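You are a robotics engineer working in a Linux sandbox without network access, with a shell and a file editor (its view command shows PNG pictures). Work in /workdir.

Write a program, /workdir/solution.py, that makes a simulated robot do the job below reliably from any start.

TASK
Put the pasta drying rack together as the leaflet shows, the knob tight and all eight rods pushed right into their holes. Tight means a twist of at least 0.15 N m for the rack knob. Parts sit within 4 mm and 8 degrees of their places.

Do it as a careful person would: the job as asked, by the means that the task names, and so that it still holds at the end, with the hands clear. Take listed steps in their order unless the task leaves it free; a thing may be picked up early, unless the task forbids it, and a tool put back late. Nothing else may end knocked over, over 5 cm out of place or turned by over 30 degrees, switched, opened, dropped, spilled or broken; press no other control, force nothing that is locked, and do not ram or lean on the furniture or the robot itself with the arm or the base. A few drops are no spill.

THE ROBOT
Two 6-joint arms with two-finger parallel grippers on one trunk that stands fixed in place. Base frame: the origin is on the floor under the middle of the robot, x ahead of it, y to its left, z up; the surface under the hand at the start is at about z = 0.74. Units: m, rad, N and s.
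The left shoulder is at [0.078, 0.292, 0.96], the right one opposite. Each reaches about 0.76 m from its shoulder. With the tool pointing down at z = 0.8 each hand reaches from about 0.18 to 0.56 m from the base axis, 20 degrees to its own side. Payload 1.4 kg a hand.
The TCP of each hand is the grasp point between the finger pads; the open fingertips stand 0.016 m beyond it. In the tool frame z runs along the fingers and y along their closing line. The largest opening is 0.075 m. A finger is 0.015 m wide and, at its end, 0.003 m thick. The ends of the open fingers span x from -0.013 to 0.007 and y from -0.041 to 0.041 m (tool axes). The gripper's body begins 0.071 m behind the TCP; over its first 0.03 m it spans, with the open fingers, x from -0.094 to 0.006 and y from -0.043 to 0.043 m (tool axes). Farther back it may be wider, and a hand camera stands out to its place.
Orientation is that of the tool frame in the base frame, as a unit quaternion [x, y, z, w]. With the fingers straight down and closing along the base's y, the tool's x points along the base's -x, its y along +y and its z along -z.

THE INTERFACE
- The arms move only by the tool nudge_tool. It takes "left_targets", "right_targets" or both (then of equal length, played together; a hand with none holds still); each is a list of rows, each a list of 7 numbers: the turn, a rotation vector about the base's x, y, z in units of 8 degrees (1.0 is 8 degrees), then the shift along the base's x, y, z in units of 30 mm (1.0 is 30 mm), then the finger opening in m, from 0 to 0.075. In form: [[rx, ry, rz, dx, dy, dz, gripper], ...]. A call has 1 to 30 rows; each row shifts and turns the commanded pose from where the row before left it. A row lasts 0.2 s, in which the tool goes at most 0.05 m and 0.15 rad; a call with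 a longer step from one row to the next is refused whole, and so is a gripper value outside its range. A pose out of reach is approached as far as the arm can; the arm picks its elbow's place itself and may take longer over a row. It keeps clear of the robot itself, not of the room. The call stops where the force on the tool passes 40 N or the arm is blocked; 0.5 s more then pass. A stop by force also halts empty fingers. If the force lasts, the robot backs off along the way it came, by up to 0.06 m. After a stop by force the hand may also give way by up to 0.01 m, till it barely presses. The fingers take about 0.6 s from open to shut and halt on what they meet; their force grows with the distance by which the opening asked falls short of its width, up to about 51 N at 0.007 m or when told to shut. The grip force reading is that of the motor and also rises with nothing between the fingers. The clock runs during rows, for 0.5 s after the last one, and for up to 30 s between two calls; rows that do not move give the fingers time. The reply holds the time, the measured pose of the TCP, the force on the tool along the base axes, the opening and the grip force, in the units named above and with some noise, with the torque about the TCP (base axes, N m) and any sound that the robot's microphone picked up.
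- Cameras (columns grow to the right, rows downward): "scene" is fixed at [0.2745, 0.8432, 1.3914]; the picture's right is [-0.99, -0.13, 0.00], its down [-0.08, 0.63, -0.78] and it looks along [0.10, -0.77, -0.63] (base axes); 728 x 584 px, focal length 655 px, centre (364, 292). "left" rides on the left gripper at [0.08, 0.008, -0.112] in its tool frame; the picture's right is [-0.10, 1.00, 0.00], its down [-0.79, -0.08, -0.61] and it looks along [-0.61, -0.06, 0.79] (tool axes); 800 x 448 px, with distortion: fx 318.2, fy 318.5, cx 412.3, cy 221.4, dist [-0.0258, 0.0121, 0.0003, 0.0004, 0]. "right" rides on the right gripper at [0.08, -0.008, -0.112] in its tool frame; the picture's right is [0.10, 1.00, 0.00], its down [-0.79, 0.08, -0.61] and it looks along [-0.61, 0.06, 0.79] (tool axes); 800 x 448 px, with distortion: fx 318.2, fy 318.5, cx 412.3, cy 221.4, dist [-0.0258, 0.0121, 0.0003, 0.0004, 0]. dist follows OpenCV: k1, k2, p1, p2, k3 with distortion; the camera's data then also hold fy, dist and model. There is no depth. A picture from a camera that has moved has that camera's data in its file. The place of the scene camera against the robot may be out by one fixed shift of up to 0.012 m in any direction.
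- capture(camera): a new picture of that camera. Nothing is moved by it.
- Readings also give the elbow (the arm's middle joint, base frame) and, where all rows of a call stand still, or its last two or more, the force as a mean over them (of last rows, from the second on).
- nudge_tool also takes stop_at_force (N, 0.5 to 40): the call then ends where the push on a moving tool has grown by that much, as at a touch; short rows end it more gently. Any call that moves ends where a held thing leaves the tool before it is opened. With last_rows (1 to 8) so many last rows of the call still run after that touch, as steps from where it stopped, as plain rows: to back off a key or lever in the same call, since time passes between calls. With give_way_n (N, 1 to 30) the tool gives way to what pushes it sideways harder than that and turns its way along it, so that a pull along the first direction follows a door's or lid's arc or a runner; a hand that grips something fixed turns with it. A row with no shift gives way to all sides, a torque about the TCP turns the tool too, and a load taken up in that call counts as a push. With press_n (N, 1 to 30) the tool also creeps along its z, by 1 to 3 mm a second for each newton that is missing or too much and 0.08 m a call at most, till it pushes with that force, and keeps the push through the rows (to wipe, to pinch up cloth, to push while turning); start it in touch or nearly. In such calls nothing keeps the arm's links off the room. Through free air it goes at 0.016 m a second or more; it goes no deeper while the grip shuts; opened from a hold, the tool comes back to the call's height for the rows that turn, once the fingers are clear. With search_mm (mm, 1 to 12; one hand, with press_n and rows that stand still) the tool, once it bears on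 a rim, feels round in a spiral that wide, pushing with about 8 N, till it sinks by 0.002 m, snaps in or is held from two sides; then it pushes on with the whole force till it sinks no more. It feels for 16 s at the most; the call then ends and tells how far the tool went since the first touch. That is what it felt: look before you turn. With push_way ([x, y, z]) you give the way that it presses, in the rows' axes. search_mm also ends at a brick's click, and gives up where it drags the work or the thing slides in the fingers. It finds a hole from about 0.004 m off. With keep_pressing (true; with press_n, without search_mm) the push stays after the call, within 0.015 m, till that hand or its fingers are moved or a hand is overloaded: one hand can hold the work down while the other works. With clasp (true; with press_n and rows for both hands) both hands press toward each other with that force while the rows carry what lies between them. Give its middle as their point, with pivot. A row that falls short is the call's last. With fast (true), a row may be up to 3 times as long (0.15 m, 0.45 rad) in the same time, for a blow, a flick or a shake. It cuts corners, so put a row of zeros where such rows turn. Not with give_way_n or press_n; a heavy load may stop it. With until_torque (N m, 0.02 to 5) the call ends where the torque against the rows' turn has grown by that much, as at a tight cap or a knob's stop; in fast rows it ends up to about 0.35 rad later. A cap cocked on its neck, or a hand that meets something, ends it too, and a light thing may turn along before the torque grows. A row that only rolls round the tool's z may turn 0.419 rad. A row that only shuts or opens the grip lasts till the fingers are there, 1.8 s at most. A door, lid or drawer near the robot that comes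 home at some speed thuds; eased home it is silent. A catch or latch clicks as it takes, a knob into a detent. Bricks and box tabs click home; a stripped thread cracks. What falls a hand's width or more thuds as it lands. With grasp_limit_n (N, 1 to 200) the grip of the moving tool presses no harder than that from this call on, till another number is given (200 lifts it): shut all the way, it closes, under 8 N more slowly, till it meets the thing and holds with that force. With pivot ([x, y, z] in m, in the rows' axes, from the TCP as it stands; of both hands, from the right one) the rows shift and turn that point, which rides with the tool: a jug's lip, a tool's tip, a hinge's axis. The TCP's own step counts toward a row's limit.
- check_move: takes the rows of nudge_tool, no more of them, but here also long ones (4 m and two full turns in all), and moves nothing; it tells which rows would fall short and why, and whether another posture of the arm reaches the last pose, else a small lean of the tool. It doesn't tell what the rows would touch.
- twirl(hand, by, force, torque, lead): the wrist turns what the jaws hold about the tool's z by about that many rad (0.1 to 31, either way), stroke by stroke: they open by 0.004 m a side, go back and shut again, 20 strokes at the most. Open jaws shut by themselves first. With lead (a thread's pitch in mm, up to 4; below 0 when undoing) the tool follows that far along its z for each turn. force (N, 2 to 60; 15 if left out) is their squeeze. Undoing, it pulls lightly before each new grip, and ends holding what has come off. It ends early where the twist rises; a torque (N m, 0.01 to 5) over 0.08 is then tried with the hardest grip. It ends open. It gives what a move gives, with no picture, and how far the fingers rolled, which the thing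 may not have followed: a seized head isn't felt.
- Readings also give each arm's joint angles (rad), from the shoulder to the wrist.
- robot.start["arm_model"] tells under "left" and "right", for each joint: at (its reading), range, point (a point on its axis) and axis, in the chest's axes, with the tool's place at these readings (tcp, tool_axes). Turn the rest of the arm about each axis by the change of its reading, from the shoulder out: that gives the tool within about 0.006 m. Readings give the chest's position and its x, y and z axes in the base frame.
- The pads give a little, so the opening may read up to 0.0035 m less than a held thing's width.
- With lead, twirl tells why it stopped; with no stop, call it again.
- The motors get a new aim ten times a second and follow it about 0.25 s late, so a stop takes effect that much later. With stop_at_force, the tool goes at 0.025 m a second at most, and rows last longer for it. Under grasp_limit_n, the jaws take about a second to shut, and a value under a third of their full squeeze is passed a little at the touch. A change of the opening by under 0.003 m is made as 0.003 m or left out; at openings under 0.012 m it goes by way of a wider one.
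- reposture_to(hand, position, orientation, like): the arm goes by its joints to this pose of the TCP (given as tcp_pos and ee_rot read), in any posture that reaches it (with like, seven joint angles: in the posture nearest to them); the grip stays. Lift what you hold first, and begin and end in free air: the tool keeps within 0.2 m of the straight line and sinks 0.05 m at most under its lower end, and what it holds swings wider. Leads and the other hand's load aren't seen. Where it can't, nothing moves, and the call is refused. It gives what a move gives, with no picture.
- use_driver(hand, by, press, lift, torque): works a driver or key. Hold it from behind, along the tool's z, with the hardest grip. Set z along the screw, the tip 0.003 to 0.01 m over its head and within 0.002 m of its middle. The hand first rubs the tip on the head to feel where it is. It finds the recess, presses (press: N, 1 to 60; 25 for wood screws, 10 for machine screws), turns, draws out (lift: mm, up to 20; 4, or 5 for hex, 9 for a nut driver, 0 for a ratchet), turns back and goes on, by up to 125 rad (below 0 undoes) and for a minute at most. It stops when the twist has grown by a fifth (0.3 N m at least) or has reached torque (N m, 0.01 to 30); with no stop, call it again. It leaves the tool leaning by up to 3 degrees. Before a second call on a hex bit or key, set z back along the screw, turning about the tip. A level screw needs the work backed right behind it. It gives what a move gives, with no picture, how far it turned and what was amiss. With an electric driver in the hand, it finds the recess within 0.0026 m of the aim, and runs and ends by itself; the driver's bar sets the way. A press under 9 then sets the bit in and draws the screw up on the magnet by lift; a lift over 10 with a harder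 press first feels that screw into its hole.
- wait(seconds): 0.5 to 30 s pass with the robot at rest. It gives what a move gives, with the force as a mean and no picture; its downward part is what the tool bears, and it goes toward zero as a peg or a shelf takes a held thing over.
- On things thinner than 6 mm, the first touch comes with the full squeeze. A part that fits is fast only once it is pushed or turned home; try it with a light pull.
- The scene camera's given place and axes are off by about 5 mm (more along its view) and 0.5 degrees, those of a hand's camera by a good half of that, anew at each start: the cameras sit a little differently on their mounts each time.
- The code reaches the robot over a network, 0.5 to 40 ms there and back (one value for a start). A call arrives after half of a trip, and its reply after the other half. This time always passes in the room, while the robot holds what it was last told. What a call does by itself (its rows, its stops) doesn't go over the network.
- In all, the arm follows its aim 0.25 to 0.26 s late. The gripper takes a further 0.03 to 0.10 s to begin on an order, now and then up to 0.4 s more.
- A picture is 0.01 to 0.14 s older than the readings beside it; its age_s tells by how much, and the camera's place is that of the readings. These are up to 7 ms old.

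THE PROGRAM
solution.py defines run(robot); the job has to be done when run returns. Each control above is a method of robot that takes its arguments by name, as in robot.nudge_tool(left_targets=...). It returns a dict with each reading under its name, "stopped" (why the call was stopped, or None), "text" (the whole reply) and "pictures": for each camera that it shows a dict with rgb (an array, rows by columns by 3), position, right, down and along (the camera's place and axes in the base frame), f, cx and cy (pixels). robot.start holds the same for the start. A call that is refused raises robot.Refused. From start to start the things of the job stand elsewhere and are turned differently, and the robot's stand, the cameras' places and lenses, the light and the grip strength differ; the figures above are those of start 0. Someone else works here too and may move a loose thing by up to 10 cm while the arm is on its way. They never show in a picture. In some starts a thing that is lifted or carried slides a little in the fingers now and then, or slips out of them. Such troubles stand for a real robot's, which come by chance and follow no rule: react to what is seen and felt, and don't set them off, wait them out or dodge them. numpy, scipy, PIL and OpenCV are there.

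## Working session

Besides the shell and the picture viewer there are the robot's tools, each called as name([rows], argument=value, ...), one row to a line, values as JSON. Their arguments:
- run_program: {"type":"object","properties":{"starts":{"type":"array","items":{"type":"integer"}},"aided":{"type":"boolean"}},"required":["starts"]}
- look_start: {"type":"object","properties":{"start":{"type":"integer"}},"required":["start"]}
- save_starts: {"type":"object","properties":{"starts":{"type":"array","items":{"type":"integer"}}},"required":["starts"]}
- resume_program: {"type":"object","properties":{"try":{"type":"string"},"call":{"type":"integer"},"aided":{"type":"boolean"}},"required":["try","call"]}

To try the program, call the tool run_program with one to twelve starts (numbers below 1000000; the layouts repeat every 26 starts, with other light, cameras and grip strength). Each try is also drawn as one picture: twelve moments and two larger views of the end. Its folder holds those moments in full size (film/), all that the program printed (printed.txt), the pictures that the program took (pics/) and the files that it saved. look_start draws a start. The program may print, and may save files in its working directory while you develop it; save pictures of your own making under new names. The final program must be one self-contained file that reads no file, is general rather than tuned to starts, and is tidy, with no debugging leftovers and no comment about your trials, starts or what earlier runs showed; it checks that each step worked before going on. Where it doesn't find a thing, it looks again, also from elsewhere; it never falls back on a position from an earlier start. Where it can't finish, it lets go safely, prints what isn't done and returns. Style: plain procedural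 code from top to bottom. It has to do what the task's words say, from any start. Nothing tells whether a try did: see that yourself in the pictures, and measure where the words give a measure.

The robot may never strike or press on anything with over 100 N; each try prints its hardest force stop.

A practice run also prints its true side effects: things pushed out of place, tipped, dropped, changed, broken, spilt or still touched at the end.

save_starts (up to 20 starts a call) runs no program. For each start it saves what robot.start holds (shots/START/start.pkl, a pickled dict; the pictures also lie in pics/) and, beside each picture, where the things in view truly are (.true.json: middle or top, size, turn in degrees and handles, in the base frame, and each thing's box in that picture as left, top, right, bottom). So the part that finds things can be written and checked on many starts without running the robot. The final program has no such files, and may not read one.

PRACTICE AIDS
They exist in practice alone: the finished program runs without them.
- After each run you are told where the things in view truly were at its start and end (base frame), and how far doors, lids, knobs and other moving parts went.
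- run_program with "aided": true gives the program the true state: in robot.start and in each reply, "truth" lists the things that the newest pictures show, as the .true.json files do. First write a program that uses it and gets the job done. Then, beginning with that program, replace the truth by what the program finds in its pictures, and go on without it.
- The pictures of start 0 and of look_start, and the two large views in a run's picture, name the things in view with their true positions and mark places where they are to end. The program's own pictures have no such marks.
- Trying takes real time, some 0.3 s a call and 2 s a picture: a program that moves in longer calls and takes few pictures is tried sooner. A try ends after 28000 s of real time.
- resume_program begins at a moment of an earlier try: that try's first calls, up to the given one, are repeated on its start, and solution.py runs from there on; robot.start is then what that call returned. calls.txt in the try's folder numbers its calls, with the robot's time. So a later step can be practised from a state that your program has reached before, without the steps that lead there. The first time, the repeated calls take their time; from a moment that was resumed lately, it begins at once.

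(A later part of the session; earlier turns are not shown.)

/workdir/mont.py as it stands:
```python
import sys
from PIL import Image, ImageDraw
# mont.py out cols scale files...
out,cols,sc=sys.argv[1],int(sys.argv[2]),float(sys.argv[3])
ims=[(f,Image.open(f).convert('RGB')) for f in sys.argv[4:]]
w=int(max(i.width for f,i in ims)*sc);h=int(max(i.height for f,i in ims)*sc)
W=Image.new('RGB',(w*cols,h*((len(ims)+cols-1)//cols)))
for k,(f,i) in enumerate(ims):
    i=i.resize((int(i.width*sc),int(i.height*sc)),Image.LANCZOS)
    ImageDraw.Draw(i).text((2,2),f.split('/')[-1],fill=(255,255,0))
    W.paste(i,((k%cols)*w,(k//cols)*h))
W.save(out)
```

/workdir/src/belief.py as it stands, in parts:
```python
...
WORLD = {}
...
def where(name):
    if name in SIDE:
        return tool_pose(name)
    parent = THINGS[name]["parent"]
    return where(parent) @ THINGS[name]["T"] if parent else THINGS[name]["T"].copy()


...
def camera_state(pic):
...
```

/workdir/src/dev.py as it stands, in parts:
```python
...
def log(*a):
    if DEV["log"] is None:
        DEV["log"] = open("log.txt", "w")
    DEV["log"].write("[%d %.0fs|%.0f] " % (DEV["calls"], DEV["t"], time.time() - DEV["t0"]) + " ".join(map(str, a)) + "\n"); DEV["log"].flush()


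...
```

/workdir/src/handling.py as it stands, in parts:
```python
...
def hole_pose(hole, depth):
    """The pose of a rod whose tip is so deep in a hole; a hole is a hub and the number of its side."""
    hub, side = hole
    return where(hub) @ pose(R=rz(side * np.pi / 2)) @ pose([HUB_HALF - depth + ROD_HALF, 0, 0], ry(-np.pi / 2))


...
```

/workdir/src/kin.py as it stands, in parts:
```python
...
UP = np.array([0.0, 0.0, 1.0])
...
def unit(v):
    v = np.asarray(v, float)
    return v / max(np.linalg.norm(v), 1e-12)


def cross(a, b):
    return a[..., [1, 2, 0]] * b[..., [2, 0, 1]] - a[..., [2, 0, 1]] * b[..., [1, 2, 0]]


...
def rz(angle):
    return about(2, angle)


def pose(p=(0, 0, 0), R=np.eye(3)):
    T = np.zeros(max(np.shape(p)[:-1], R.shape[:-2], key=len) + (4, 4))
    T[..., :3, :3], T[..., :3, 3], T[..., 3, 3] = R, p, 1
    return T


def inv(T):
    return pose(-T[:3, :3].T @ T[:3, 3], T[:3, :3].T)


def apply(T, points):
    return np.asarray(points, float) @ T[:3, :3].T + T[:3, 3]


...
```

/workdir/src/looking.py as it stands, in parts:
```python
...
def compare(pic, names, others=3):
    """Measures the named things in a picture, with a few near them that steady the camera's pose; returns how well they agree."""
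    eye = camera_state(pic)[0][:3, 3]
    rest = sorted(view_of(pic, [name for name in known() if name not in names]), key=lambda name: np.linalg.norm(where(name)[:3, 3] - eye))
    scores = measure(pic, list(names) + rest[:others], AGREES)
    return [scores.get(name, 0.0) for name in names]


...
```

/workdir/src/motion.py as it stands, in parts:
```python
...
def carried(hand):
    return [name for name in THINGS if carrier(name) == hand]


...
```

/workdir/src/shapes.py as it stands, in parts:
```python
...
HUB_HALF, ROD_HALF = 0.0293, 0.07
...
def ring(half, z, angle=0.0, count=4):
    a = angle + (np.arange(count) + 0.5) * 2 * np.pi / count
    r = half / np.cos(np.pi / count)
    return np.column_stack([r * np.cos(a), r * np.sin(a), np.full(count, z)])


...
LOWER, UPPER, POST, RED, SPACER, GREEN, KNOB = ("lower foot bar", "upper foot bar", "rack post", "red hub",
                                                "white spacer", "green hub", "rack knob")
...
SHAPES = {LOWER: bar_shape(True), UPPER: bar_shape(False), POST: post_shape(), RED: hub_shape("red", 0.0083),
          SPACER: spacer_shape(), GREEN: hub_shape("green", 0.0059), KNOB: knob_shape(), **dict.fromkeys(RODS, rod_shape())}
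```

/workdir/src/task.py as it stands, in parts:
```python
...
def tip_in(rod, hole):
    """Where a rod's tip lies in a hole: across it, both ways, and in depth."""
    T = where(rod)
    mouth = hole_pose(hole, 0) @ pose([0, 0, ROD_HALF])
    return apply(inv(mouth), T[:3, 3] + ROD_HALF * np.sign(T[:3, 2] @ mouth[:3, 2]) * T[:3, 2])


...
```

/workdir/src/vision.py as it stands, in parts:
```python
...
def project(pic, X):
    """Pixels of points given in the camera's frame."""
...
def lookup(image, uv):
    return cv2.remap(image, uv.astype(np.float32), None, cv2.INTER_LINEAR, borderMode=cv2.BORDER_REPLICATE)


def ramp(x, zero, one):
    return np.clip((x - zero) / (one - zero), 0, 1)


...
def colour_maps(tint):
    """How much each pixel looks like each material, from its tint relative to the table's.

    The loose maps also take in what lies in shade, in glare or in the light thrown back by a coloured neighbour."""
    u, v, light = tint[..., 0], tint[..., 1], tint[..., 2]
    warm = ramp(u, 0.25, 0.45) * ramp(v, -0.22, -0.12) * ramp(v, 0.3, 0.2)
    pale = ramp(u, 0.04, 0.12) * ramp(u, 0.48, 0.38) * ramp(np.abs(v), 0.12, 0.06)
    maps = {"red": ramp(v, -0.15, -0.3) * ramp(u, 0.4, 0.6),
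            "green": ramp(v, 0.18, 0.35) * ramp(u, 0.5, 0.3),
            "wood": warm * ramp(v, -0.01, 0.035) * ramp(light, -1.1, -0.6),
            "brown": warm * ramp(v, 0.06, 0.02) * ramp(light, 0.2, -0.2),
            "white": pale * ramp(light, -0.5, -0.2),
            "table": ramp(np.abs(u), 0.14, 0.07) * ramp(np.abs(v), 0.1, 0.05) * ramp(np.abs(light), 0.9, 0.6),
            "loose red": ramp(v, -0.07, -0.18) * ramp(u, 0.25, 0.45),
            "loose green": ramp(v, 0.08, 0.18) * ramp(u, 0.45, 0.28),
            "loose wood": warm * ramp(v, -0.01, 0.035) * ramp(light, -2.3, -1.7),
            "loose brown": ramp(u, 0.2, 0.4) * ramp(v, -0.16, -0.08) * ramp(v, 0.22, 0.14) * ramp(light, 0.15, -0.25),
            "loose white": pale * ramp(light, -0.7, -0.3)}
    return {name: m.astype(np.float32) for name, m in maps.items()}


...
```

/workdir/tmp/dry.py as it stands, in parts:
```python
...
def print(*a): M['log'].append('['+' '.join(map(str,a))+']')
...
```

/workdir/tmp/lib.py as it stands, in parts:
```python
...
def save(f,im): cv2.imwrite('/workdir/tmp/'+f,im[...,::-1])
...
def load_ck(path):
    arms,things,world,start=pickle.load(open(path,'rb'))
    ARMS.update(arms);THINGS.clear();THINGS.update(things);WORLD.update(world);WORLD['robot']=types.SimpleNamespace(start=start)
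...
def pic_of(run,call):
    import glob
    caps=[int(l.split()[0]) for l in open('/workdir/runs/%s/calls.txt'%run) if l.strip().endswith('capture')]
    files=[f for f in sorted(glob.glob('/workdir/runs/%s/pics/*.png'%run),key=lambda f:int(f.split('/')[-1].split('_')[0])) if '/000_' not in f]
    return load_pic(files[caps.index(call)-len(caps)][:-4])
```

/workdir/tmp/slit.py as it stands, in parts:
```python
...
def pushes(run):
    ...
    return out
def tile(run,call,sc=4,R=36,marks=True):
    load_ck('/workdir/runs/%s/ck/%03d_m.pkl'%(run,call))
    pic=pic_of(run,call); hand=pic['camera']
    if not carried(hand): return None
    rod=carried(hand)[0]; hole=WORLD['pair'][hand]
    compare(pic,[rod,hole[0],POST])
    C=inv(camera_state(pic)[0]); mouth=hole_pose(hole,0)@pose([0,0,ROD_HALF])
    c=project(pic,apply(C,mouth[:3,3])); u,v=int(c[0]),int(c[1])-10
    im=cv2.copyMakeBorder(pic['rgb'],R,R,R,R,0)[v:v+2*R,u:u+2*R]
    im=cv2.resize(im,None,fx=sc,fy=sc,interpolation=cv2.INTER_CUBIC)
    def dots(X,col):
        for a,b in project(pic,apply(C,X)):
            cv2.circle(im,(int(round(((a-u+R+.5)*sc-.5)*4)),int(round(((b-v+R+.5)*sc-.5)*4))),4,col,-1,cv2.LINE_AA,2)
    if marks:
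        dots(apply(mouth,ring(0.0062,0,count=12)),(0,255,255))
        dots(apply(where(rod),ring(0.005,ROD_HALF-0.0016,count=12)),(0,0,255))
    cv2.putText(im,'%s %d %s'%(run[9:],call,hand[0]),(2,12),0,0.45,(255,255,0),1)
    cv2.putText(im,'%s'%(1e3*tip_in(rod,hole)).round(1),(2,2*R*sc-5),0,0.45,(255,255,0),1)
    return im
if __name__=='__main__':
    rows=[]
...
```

View /workdir/tmp/slit.png

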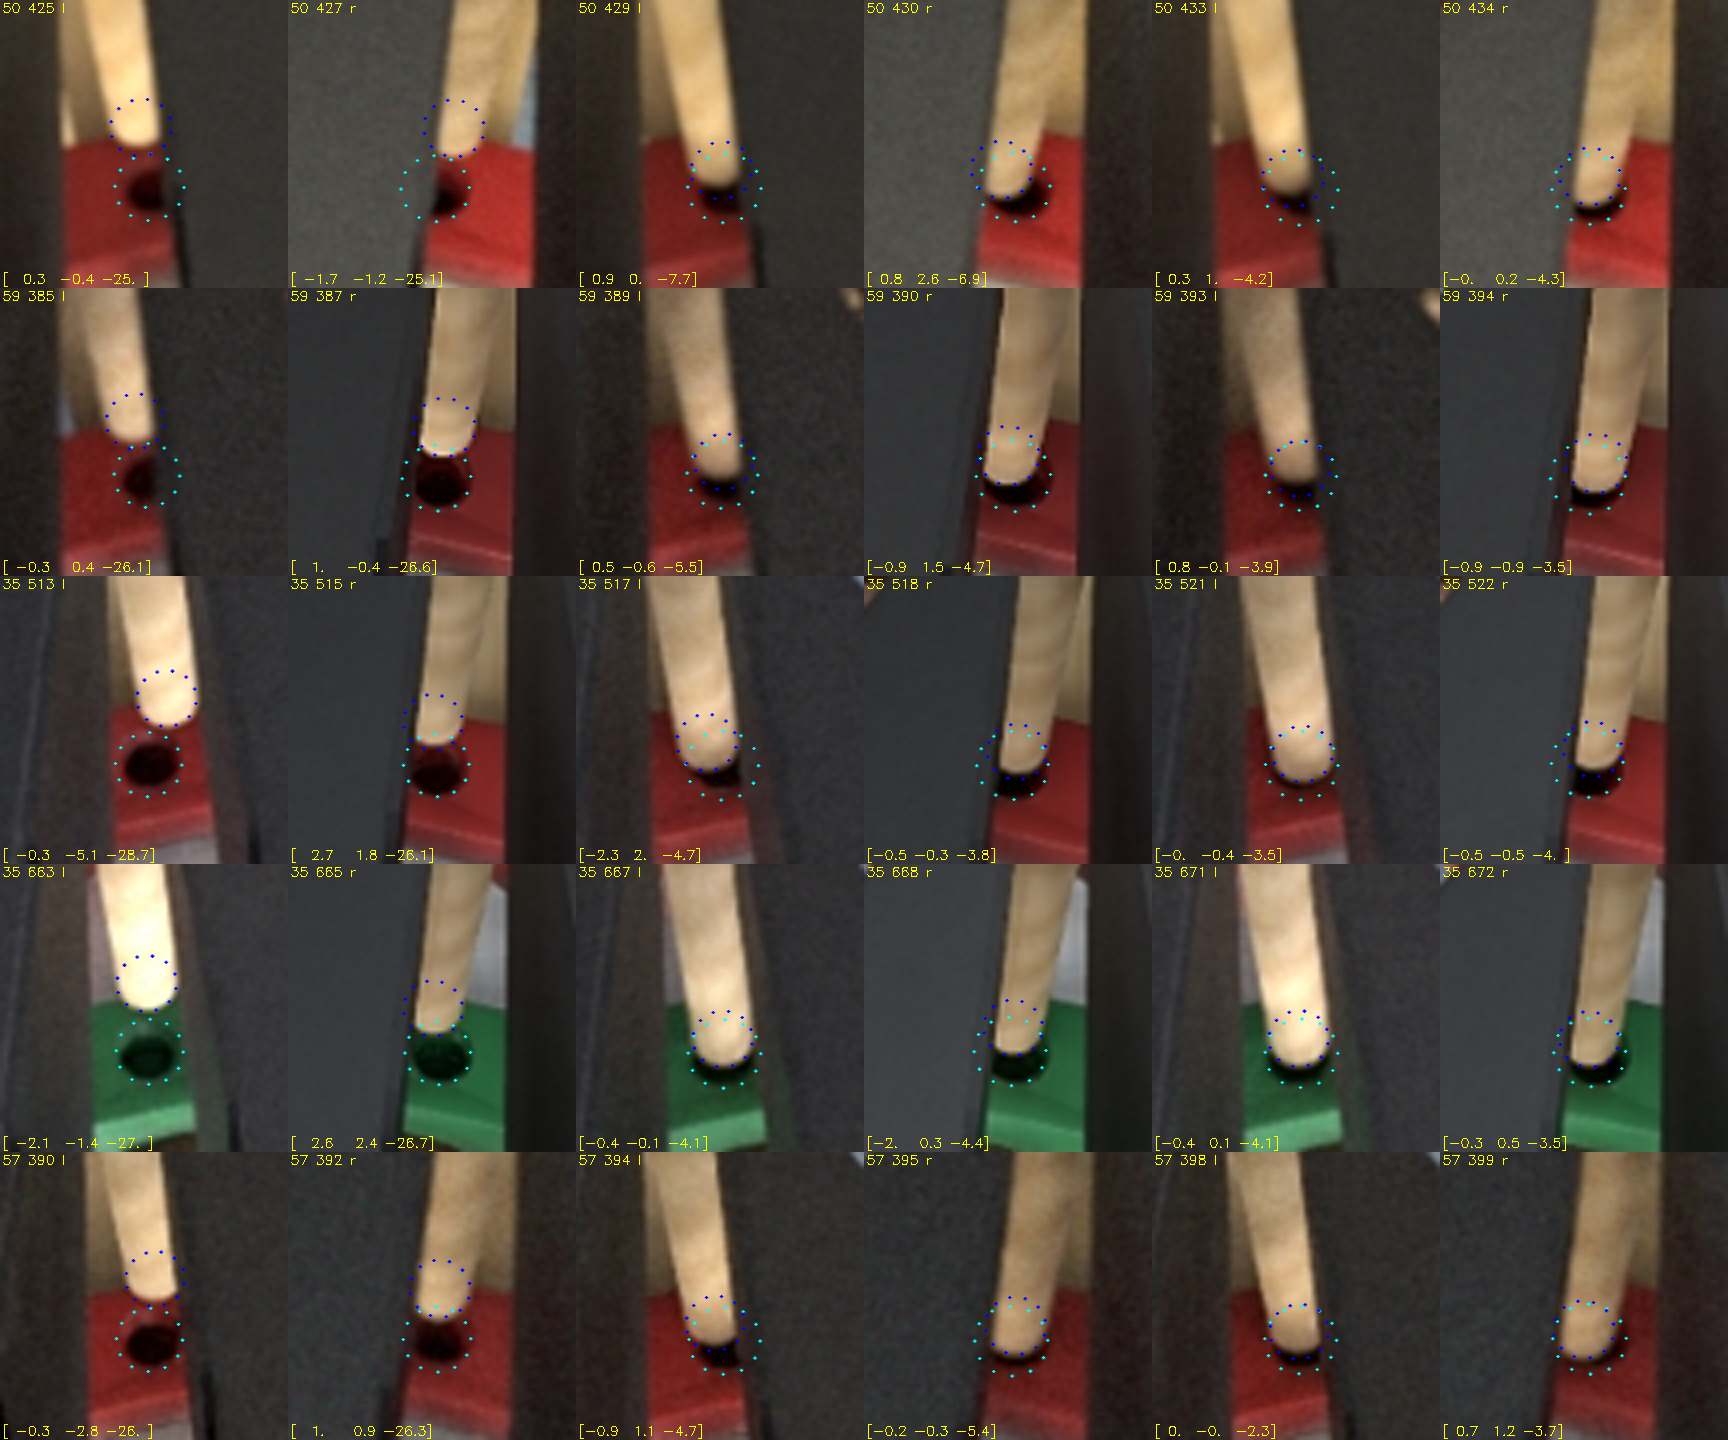

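```bash
cd /workdir; awk -F'[][ ]' '$2>=650 && $2<=700' runs/047_start26/log.txt | grep -v "  move" | cut -c1-240 | head -60; echo; awk -F'[][ ]' '$2>=985' runs/047_start59/log.txt | grep -v "  move" | cut -c1-240 | head -60
```

```text
[658 901s|1654]   see left r5 0.76/0.3 RE 0.93/0.7 GR 0.82/0.5 PO 0.79/1.0 r1 0.81/1.4 KN 0.43/0.4 r3 0.92/2.5 | 
[659 901s|1655]   see right r2 0.84/3.3 RE 0.89/2.1 GR 0.86/2.3 PO 0.82/2.0 KN 0.50/2.5 r8 0.82/2.0 r7 0.85/3.7 | 
[659 901s|1656]   check_rods r8 18.2 off 4.0 | r4 18.2 off 4.2 | r7 18.6 off 4.0 | r1 17.7 off 2.7 | r6 18.8 off 4.4 | r3 19.2 off 3.2 | r5 18.7 off 3.9 | r2 19.4 off 2.5
[659 901s|1656] STEP
[660 901s|1656]   see scene LO 0.92/1.4 UP 0.97/1.4 PO 0.81/0.3 RE 0.92/0.2 r1 0.69/0.3 r3 0.80/0.1 r4 0.78/0.2 r6 0.65/0.4 r8 0.92/0.4 | 
[660 901s|1656] INSPECT
[663 909s|1662]   see left r1 0.31/0.7 r2 0.93/1.2 r3 0.77/2.4 r4 0.91/0.2 r5 0.86/2.3 r6 0.72/1.3 r7 0.76/1.2 r8 0.87/1.1 RE 0.90/0.9 GR 0.89/1.3 PO 0.80/0.8 KN 0.61/1.5 SP 0.78/1.1 | 
[666 917s|1668]   see right r1 0.12/0.8 r2 0.87/1.1 r3 0.65/0.9 r5 0.93/0.9 r6 0.55/1.2 r7 0.95/0.8 r8 0.80/0.7 RE 0.92/0.8 GR 0.89/0.9 PO 0.56/0.7 KN 0.62/0.9 SP 0.77/0.9 | 
[667 917s|1670]   see scene GR 0.87/0.1 KN 0.92/0.2 r6 0.85/1.7 r2 0.84/0.1 | 
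[670 925s|1676]   see left r1 0.30/0.4 RE 0.90/0.6 GR 0.82/0.6 PO 0.81/0.6 r3 0.58/0.6 r5 0.87/0.4 r8 0.87/0.8 | 
[673 934s|1682]   see right r1 0.34/0.4 RE 0.90/0.3 GR 0.85/0.2 PO 0.84/0.4 r3 0.48/0.3 r8 0.83/0.2 r2 0.93/0.2 | 
[676 943s|1688]   see left r1 0.45/0.3 RE 0.93/0.4 GR 0.80/0.4 PO 0.80/0.5 r3 0.61/0.4 r5 0.88/0.3 r8 0.87/0.5 | 
[679 952s|1695]   see right r1 0.34/0.6 RE 0.88/0.5 GR 0.88/0.4 PO 0.84/0.6 r3 0.43/0.4 r8 0.82/0.4 r2 0.87/0.4 | 
[679 952s|1695] FORGET r1
[679 952s|1695] PRINT Setback: a rod is not in its hole
[679 952s|1695] AT check_rods < inspect < next_step < next_step < work
[679 952s|1695] GET_CLEAR
[680 952s|1696]   see left LO 0.91/4.0 UP 0.85/4.0 r4 0.78/3.8 | 
[681 952s|1701]   see right PO 0.84/3.2 RE 0.83/3.3 SP 0.82/3.4 GR 0.89/3.4 KN 0.75/3.5 r2 0.79/4.4 r3 0.44/3.8 r4 0.78/2.2 r5 0.71/2.5 r7 0.93/3.9 r8 0.83/4.2 | 
[681 952s|1703] STEP
[682 952s|1704]   see scene UP 0.97/0.4 GR 0.93/0.3 KN 0.75/0.3 r2 0.91/0.2 r6 0.89/0.1 r7 0.91/0.4 | 
[685 966s|1713]   see left LO 0.95/1.3 UP 0.97/1.3 PO 0.75/1.1 RE 0.82/1.0 SP 0.83/1.0 GR 0.88/0.9 KN 0.46/0.9 r2 0.83/1.2 r3 0.79/0.9 r5 0.84/0.7 r8 0.84/1.1 | 
[686 966s|1717]   see scene LO 0.89/0.1 UP 0.94/0.1 r4 0.74/0.1 r8 0.84/0.1 | 
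[689 974s|1723]   see right LO 0.98/0.3 UP 0.94/0.3 PO 0.81/0.3 RE 0.90/0.1 SP 0.83/0.1 GR 0.91/0.1 KN 0.54/0.2 r2 0.84/0.1 r3 0.79/0.4 r5 0.84/0.3 r7 0.80/0.3 r8 0.85/0.3 | 
[690 974s|1728]   see scene UP 0.97/0.1 GR 0.90/0.1 KN 0.76/0.1 r2 0.91/0.1 r6 0.90/0.1 r7 0.91/0.2 | 
[693 984s|1736]   see left LO 0.84/0.6 UP 0.96/0.6 PO 0.82/0.5 RE 0.81/0.4 KN 0.17/0.3 r3 0.83/0.4 r4 0.87/0.4 r8 0.92/0.4 | 
[694 984s|1740]   see scene LO 0.91/0.0 UP 0.94/0.0 PO 0.81/0.1 RE 0.82/0.1 r4 0.84/0.1 r5 0.83/0.1 | 
[697 994s|1748]   see right LO 0.94/0.6 UP 0.84/0.6 PO 0.83/0.5 RE 0.91/0.4 GR 0.69/0.4 KN 0.19/0.3 r3 0.80/0.6 r7 0.58/0.3 r8 0.86/0.5 | 
[698 994s|1752]   see scene UP 0.93/0.0 GR 0.90/0.0 KN 0.82/0.0 r2 0.91/0.0 r6 0.91/0.1 r7 0.91/0.1 | 

[989 1217s|2458]   see left r1 0.79/2.5 RE 0.80/1.9 GR 0.76/2.1 PO 0.77/1.7 KN 0.69/2.5 r7 0.75/1.7 r8 0.82/2.2 | 
[990 1217s|2460]   see right r5 0.85/1.4 RE 0.90/1.3 GR 0.92/1.0 PO 0.81/1.7 KN 0.95/0.9 r4 0.71/1.3 r3 0.86/1.5 | 
[990 1217s|2460]   check_rods r4 19.0 off 3.8 | r8 18.6 off 4.3 | r3 18.9 off 3.0 | r7 19.0 off 4.2 | r2 19.5 off 3.1 | r6 18.8 off 3.9 | r1 18.6 off 2.8 | r5 19.0 off 2.6
[990 1217s|2460] STEP
[991 1217s|2461]   see scene LO 0.97/0.3 UP 0.91/0.3 PO 0.83/0.2 RE 0.93/0.2 GR 0.91/0.2 r1 0.87/0.2 r2 0.88/0.2 r4 0.80/0.2 r5 0.63/0.2 r6 0.85/0.2 r7 0.78/0.2 r8 0.83/0.2 | 
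[991 1217s|2461] INSPECT
[994 1225s|2465]   see left r1 0.86/0.9 r2 0.56/0.5 r3 0.68/0.5 r4 0.90/0.9 r5 0.83/0.4 r6 0.81/0.3 r7 0.82/0.1 r8 0.83/1.0 RE 0.77/0.2 GR 0.80/0.4 PO 0.83/0.1 KN 0.97/0.4 SP 0.70/0.3 | 
[997 1232s|2470]   see right r1 0.92/0.8 r2 0.93/3.4 r3 0.91/0.9 r4 0.84/0.8 r5 0.89/1.2 r6 0.91/0.7 r7 0.93/1.1 r8 0.90/1.0 RE 0.96/0.9 GR 0.94/0.8 PO 0.84/0.9 KN 0.82/0.9 SP 0.81/0.8 | 
[997 1232s|2470]   check_rods r4 18.1 off 3.9 | r8 17.9 off 4.5 | r3 19.2 off 3.0 | r7 18.8 off 4.3 | r2 16.0 off 5.3 | r6 18.8 off 3.8 | r1 18.2 off 3.0 | r5 19.0 off 2.4
[997 1232s|2470] STEP
[998 1232s|2471]   see scene LO 0.96/0.2 UP 0.93/0.1 PO 0.84/0.0 RE 0.90/0.0 r7 0.84/0.0 | 
[998 1232s|2471] TURN_RACK 1.5889246108552038
[999 1236s|2473] TAKE_HOLD left KN [ 0. -0.  2.] [132.9  65.6 -59.5]
[1001 1240s|2475]   see left KN 0.87/1.1 r6 0.85/0.8 GR 0.79/0.9 r5 0.87/1.2 | 
[1006 1245s|2479]   grip left 30.0
[1008 1252s|2491]   grip left 51.0
[1010 1254s|2493]   see left GR 0.66/6.0 RE 0.94/5.9 KN 0.75/6.0 SP 0.75/5.9 r6 0.84/6.4 r5 0.87/6.8 r1 0.90/5.5 | 
[1010 1254s|2493] STEP
[1011 1254s|2494]   see scene LO 0.95/0.7 UP 0.97/0.7 PO 0.83/0.3 RE 0.91/0.3 GR 0.87/0.3 KN 0.88/0.3 r1 0.86/0.2 r2 0.83/0.2 r3 0.82/0.3 r4 0.85/0.3 r5 0.83/0.3 r6 0.87/0.3 r7 0.79/0.2 | 
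[1011 1254s|2494] PUSH_PAIR
[1011 1254s|2494] RETAKE_ROD left ('green hub', 1)
[1011 1254s|2494] TAKE_HOLD left r6 [ -7.5   0.  -25.7] [ 0. 70.  0.]
[1013 1256s|2496]   see left r6 0.83/1.3 KN 0.69/0.4 r4 0.69/0.2 r7 0.79/0.7 | 
[1016 1260s|2498]   grip left 8.4
[1016 1260s|2498] RETAKE_ROD right ('green hub', 3)
[1016 1260s|2498] TAKE_HOLD right r2 [ -7.5   0.  -25.7] [ 0. 70.  0.]
[1018 1264s|2504]   see right r2 0.66/1.5 r3 0.74/1.3 KN 0.96/0.2 GR 0.90/0.3 | r6 [ 0.8  0.3 19.3]
[1021 1268s|2510]   grip right 8.7
[1028 1275s|2523]   see left r6 0.73/0.5 PO 0.51/1.3 r4 0.77/2.9 r7 0.83/4.1 r5 0.82/4.7 | r6 [-0.2 -2.4 20.6] r2 [-1.1  2.4 16.5]
[1028 1275s|2524]   search_in_hand (np.False_, '[-21.7   0.6  15.5] [ -0.2 -70.2   0.5]')
[1029 1275s|2527]   see right r2 0.59/0.2 PO 0.58/1.0 r3 0.86/1.3 r8 0.82/2.5 r5 0.48/1.4 | r6 [-0.  -1.6 20.2] r2 [-1.   1.9 17.5]
[1029 1275s|2527]   search_in_hand (np.False_, '[-21.8   0.2  15.7] [ -0.1 -70.1  -0. ]')
[1029 1275s|2527] PRINT Setback: the rack is not where it was
[1029 1275s|2527] AT look_at_tips < push_pair < work_on_rods < next_step < next_step < work
[1029 1275s|2527] GET_CLEAR
[1032 1281s|2536]   see left LO 0.78/3.3 UP 0.79/3.3 PO 0.63/2.8 r1 0.30/1.9 r4 0.62/3.7 r5 0.54/3.7 r7 0.53/2.5 r8 0.55/2.0 | r6 [  1.6  -2.4 -19.5] r2 [  2.5  -2.2 -12.8]
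[1033 1281s|2538]   see right LO 0.94/0.3 UP 0.97/0.3 PO 0.78/1.6 r1 0.51/3.4 r3 0.80/2.9 r5 0.41/3.1 r7 0.78/2.1 r8 0.81/2.9 | r6 [  1.6  -0.  -19.4] r2 [  2.6  -5.6 -12.9]
[1033 1281s|2538] STEP
[1034 1281s|2539]   see scene LO 0.93/0.1 UP 0.94/0.1 PO 0.83/0.2 RE 0.93/0.2 GR 0.85/0.2 r3 0.78/0.2 r4 0.86/0.2 r5 0.83/0.3 | r6 [  1.6   0.1 -19.3] r2 [  2.6  -5.7 -13. ]
[1034 1281s|2539] PRINT Setback: no rod is left for the left hand
[1034 1281s|2539] AT choose_rod < work_on_rods < next_step < next_step < work
[1034 1281s|2539] GET_CLEAR
[1035 1281s|2541]   see left LO 0.77/0.1 UP 0.84/0.1 PO 0.80/1.0 r1 0.34/2.1 r4 0.57/1.1 r5 0.57/1.4 r7 0.77/1.7 r8 0.50/1.6 | r6 [  1.9   0.1 -17.5] r2 [  2.4  -6.1 -14.7]
[1036 1281s|2542]   see right LO 0.94/0.1 UP 0.97/0.1 PO 0.82/0.5 r1 0.51/1.2 r3 0.86/0.9 r5 0.44/1.3 r7 0.85/0.7 r8 0.83/0.9 | r6 [  1.7   0.5 -18.5] r2 [  2.7  -6.6 -13.6]
[1036 1281s|2542] STEP
[1037 1281s|2543]   see scene LO 0.93/0.1 UP 0.94/0.1 PO 0.83/0.1 RE 0.93/0.1 GR 0.88/0.1 r3 0.79/0.1 r4 0.81/0.1 r5 0.83/0.2 | r6 [  1.7   0.5 -18.4] r2 [  2.7  -6.5 -13.7]
[1037 1281s|2544] PRINT Setback: no rod is left for the left hand
[1037 1281s|2544] AT choose_rod < work_on_rods < next_step < next_step < work
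[1037 1281s|2544] GET_CLEAR
[1038 1281s|2545]   see left LO 0.77/0.3 UP 0.84/0.3 PO 0.82/0.5 r1 0.28/0.9 r4 0.64/1.2 r5 0.41/1.6 r7 0.79/0.6 r8 0.61/0.8 | r6 [  2.    0.4 -17.2] r2 [  2.4  -6.1 -14.8]
[1039 1281s|2547]   see right LO 0.94/0.3 UP 0.97/0.3 PO 0.80/0.2 GR 0.84/0.7 r1 0.52/0.6 r3 0.85/0.7 r5 0.44/0.8 r7 0.81/0.3 r8 0.83/0.6 | r6 [  2.    0.6 -17.9] r2 [  2.7  -6.3 -14.1]
[1039 1281s|2547] STEP
[1040 1281s|2548]   see scene LO 0.93/0.1 UP 0.94/0.1 PO 0.83/0.1 RE 0.93/0.1 GR 0.86/0.1 r3 0.78/0.1 r4 0.80/0.0 r5 0.83/0.1 | r6 [  2.    0.6 -17.9] r2 [  2.7  -6.3 -14.1]
[1040 1281s|2548] PRINT Setback: no rod is left for the left hand
[1040 1281s|2548] AT choose_rod < work_on_rods < next_step < next_step < work
[1040 1281s|2548] GET_CLEAR
[1041 1281s|2549]   see left LO 0.77/0.3 UP 0.88/0.3 PO 0.80/0.3 r1 0.30/0.3 r4 0.62/0.4 r5 0.38/0.5 r7 0.81/0.2 r8 0.64/0.3 | r6 [  2.1   0.6 -17.5] r2 [  2.6  -6.3 -14.5]
[1042 1281s|2551]   see right LO 0.94/0.4 UP 0.97/0.4 PO 0.81/0.1 GR 0.84/0.4 r1 0.52/0.3 r3 0.86/0.4 r5 0.44/0.5 r7 0.85/0.1 r8 0.86/0.3 | r6 [  2.    0.6 -17.9] r2 [  2.7  -6.4 -14.2]
[1042 1281s|2551] STEP
[1043 1281s|2552]   see scene LO 0.93/0.1 UP 0.94/0.1 PO 0.83/0.1 RE 0.93/0.1 GR 0.89/0.0 r3 0.78/0.1 r4 0.80/0.0 r5 0.83/0.1 | r6 [  2.    0.6 -17.9] r2 [  2.7  -6.4 -14.2]
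```

View /workdir/runs/047_start26/film.png

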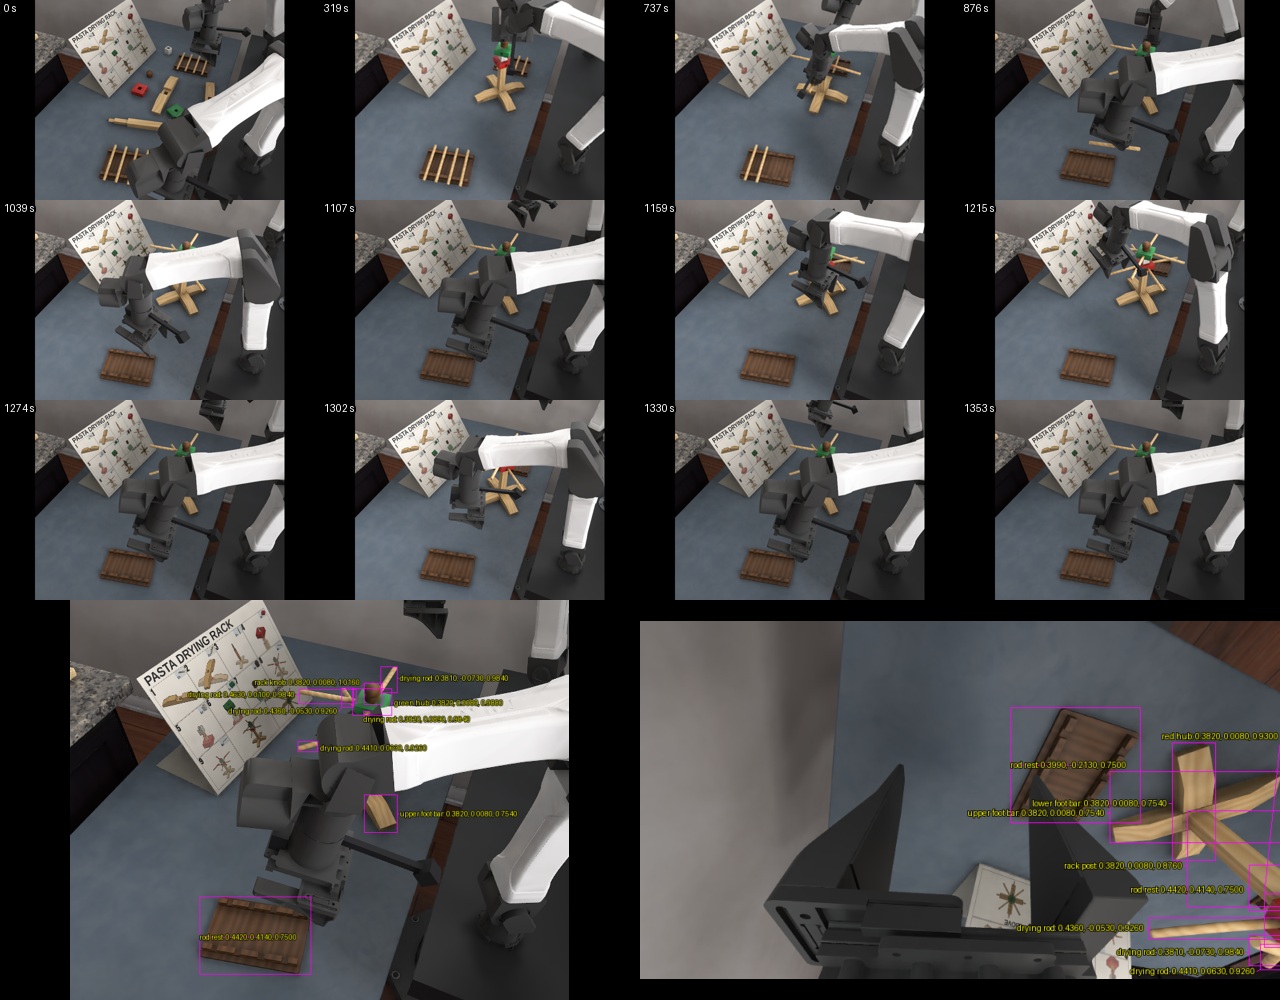

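```bash
cd /workdir; python3 mont.py tmp/m.png 2 0.75 runs/047_start26/ov/663_left.jpg runs/047_start26/ov/666_right.jpg runs/047_start26/ov/676_left.jpg runs/047_start26/ov/679_right.jpg
```

```text
(no output)
```

View /workdir/tmp/m.png

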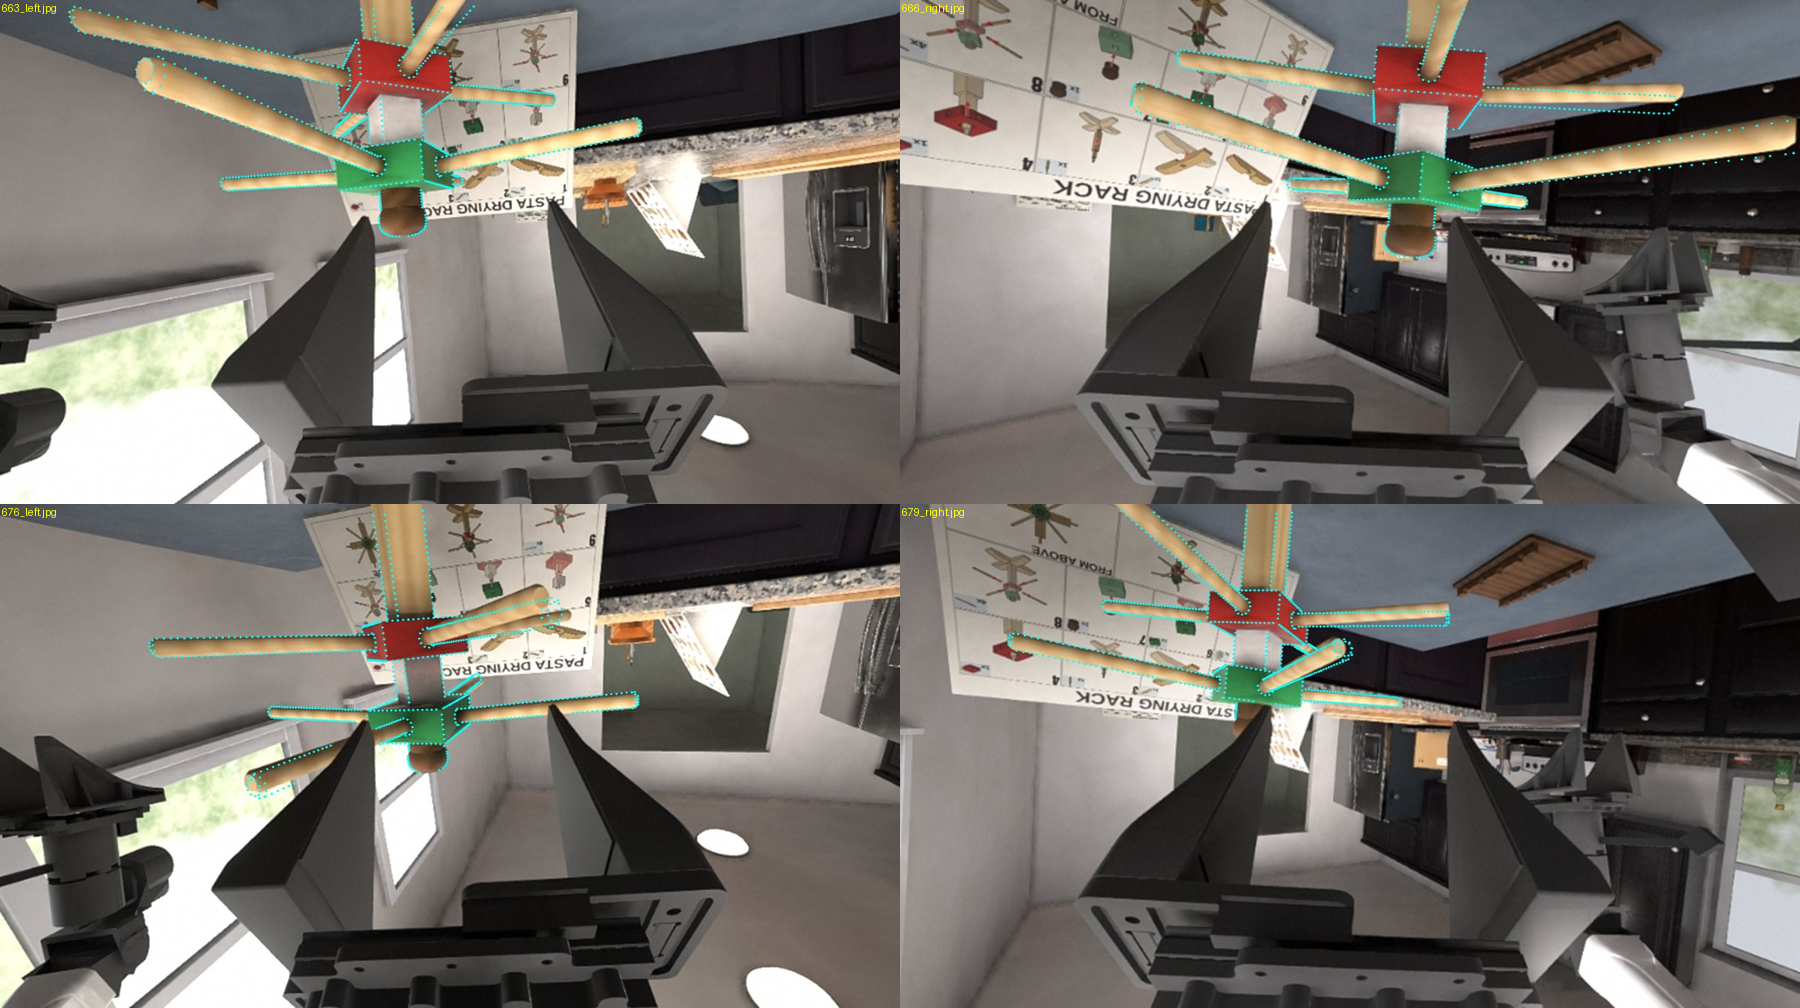

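```bash
cd /workdir; cat > tmp/slit2.py <<'E'
exec(open('/workdir/tmp/slit.py').read().split("def tile")[0])
def upper_arc(pic, T, radius):
    X = apply(pose(R=rz(yaw)), ...) if 0 else None
def find_arc(pic, centre, axis, radius, inside, outside):
    side = unit(np.cross(axis, UP)); a = np.linspace(-1.75, 1.75, 21)[:, None]
    out = np.cos(a) * np.cross(side, axis) + np.sin(a) * side
    C = inv(camera_state(pic)[0])
    inner, outer = (project(pic, apply(C, centre + (radius + d) * out)) for d in (-0.0009, 0.0009))
    shifts = np.mgrid[-7:7.1:0.25, -7:7.1:0.25].reshape(2, -1).T
    merit = (lookup(inside, inner + shifts[:, None]) * lookup(outside, outer + shifts[:, None])).mean(1)
    w = np.maximum(merit - 0.75 * merit.max(), 0) + 1e-12
    mean = w @ shifts / w.sum()
    return merit.max(), mean, np.cov(shifts.T, aweights=w, bias=True), (inner + outer) / 2
def maps(pic, hole, mouth):
    colour = pic["maps"]["loose " + SHAPES[hole[0]]["colour"]]
    light = np.log(pic["smooth"] + 4).mean(2)
    face = project(pic, apply(inv(camera_state(pic)[0]) @ mouth, ring(0.009, 0, count=24)))[None]
    w = lookup(colour, face)[0] + 1e-6
    level = w @ lookup(light, face)[0] / w.sum()
    dark = ramp(light - level, -0.25, -0.85).astype(np.float32)
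    wood = (pic["maps"]["loose wood"] * ramp(light - level, -0.1, 0.5)).astype(np.float32)
    return wood, dark, colour * (1 - dark)
def tile(run,call,sc=4,R=30,draw=True):
    load_ck('/workdir/runs/%s/ck/%03d_m.pkl'%(run,call))
    pic=pic_of(run,call); hand=pic['camera']
    if not carried(hand): return None
    rod=carried(hand)[0]; hole=WORLD['pair'][hand]
    compare(pic,[rod,hole[0],POST])
    C=inv(camera_state(pic)[0]); mouth=hole_pose(hole,0)@pose([0,0,ROD_HALF])
    wood,dark,hub=maps(pic,hole,mouth)
    T=where(rod); ax=T[:3,2]
    r1=find_arc(pic,T[:3,3]+(ROD_HALF-0.0016)*ax,ax,0.005,wood,np.minimum(dark+hub,1))
    r2=find_arc(pic,mouth[:3,3]+0.001*mouth[:3,2],mouth[:3,2],0.0052,dark,hub)
    print(run,call,hand[0],hole[0][0],'%.0f'%(1e3*tip_in(rod,hole)[2]),'tip %.2f'%r1[0],r1[1].round(1),np.sqrt(np.diag(r1[2])).round(1),'hole %.2f'%r2[0],r2[1].round(1),np.sqrt(np.diag(r2[2])).round(1))
    if not draw: return
    c=project(pic,apply(C,mouth[:3,3])); u,v=int(c[0]),int(c[1])-8
    def crop(im): return cv2.resize(cv2.copyMakeBorder(im,R,R,R,R,0)[v:v+2*R,u:u+2*R],None,fx=sc,fy=sc,interpolation=cv2.INTER_CUBIC)
    im=crop(pic['rgb']); im2=crop((255*np.dstack([hub,wood,dark])).astype(np.uint8))
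    for r,col in ((r1,(0,0,255)),(r2,(0,255,255))):
        for a,b in (r[3]+r[1])[::2]:
            cv2.circle(im,(int(round(((a-u+R+.5)*sc-.5)*4)),int(round(((b-v+R+.5)*sc-.5)*4))),4,col,-1,cv2.LINE_AA,2)
    cv2.putText(im,'%s %d %s'%(run[9:],call,hand[0]),(2,12),0,0.45,(255,255,0),1)
    return np.hstack([im,im2[:,60:180]])
if __name__=='__main__':
    rows=[]
    for a in sys.argv[1:]:
        run,k=a.split(':'); P=pushes(run)[int(k)][:6]; P=P[:2]+P[3:]
        t=[tile(run,c) for c,h in P]; t=[x for x in t if x is not None]
        rows.append(np.hstack(t+[t[0]*0]*(5-len(t))))
    save('slit.png',np.vstack(rows))
E
OMP_NUM_THREADS=1 python3 tmp/slit2.py 047_start50:1 047_start59:0 047_start35:1 047_start35:3 047_start57:0 047_start26:1
```

```text
047_start50 425 l r -25 tip 0.32 [-0.9 -2.2] [0.6 0.2] hole 0.56 [ 0.6 -0.6] [0.6 0.4]
047_start50 427 r r -25 tip 0.22 [-0.7 -0.4] [0.5 0.3] hole 0.52 [1.4 0.2] [0.6 0.5]
047_start50 430 r r -7 tip 0.44 [0.  0.4] [0.4 0.3] hole 0.73 [1.6 0.6] [0.6 0.4]
047_start50 433 l r -4 tip 0.28 [-0.  -3.1] [0.4 0.3] hole 0.40 [ 0.3 -0.9] [0.9 0.5]
047_start50 434 r r -4 tip 0.42 [-0.4  0.9] [0.4 0.3] hole 0.63 [1.8 0.9] [0.6 0.4]
047_start59 385 l r -26 tip 0.19 [-0.4 -2. ] [0.5 0.2] hole 0.48 [ 0.  -0.3] [0.5 0.5]
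047_start59 387 r r -27 tip 0.51 [-0.8  0.4] [0.4 0.3] hole 0.85 [1.3 0.4] [0.5 0.5]
047_start59 390 r r -5 tip 0.55 [-0.3  0.6] [0.4 0.3] hole 0.72 [0.8 0.5] [0.8 0.5]
047_start59 393 l r -4 tip 0.23 [ 0.  -3.1] [0.4 0.3] hole 0.49 [0.1 0.4] [0.7 0.5]
047_start59 394 r r -4 tip 0.46 [-0.4  0.5] [0.4 0.3] hole 0.61 [1.5 0.5] [0.6 0.4]
047_start35 513 l r -29 tip 0.44 [0.4 0.1] [0.4 0.2] hole 0.93 [ 0.5 -0.9] [0.5 0.5]
047_start35 515 r r -26 tip 0.37 [-0.2 -1.1] [0.3 0.2] hole 0.80 [0.4 1.1] [0.5 0.5]
047_start35 518 r r -4 tip 0.48 [-0.3 -1. ] [0.4 0.3] hole 0.63 [1.1 1.1] [0.6 0.4]
047_start35 521 l r -4 tip 0.23 [0.5 0.1] [0.3 0.2] hole 0.32 [-0.7 -0.2] [0.8 0.5]
047_start35 522 r r -4 tip 0.49 [-0.2 -1.3] [0.4 0.3] hole 0.65 [1.5 1.2] [0.6 0.5]
047_start35 663 l g -27 tip 0.52 [-0.3  0.9] [0.7 0.4] hole 0.93 [-0.3  0.2] [0.5 0.5]
047_start35 665 r g -27 tip 0.60 [0.  0.3] [0.4 0.3] hole 0.87 [1.  0.6] [0.5 0.4]
047_start35 668 r g -4 tip 0.59 [0.3 0.2] [0.4 0.3] hole 0.70 [2.1 0.6] [0.6 0.5]
047_start35 671 l g -4 tip 0.67 [-0.2  1. ] [0.5 0.4] hole 0.73 [-1.   0.9] [0.5 0.4]
047_start35 672 r g -4 tip 0.58 [0.3 0.2] [0.5 0.4] hole 0.75 [2.1 1.1] [0.5 0.4]
047_start57 390 l r -26 tip 0.24 [ 0.  -1.8] [0.5 0.2] hole 0.95 [0.7 0.1] [0.4 0.5]
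047_start57 392 r r -26 tip 0.36 [-1.   1.1] [0.3 0.2] hole 0.87 [ 0.9 -0.5] [0.5 0.5]
047_start57 395 r r -5 tip 0.40 [-0.5  1.2] [0.4 0.3] hole 0.53 [ 1.5 -0. ] [0.7 0.4]
047_start57 398 l r -2 tip 0.24 [ 0.4 -1.4] [0.4 0.4] hole 0.55 [-0.4 -0.2] [0.6 0.4]
047_start57 399 r r -4 tip 0.43 [0.2 0.8] [0.3 0.3] hole 0.45 [ 2.4 -0.7] [0.6 0.5]
047_start26 487 l r -23 tip 0.44 [-0.2 -1.5] [0.5 0.3] hole 0.53 [0.6 0.3] [0.6 0.5]
047_start26 489 r r -26 tip 0.43 [-0.3  0.3] [0.3 0.3] hole 0.94 [ 1.8 -1. ] [0.5 0.5]
047_start26 492 r r -6 tip 0.57 [0.3 0.6] [0.4 0.3] hole 0.67 [ 1.5 -0.4] [0.7 0.4]
047_start26 495 l r -4 tip 0.42 [-0.5 -2. ] [0.4 0.4] hole 0.57 [0.4 0.9] [0.5 0.4]
047_start26 496 r r -2 tip 0.43 [0.1 0.3] [0.3 0.3] hole 0.60 [1.2 1.6] [0.6 0.4]
```

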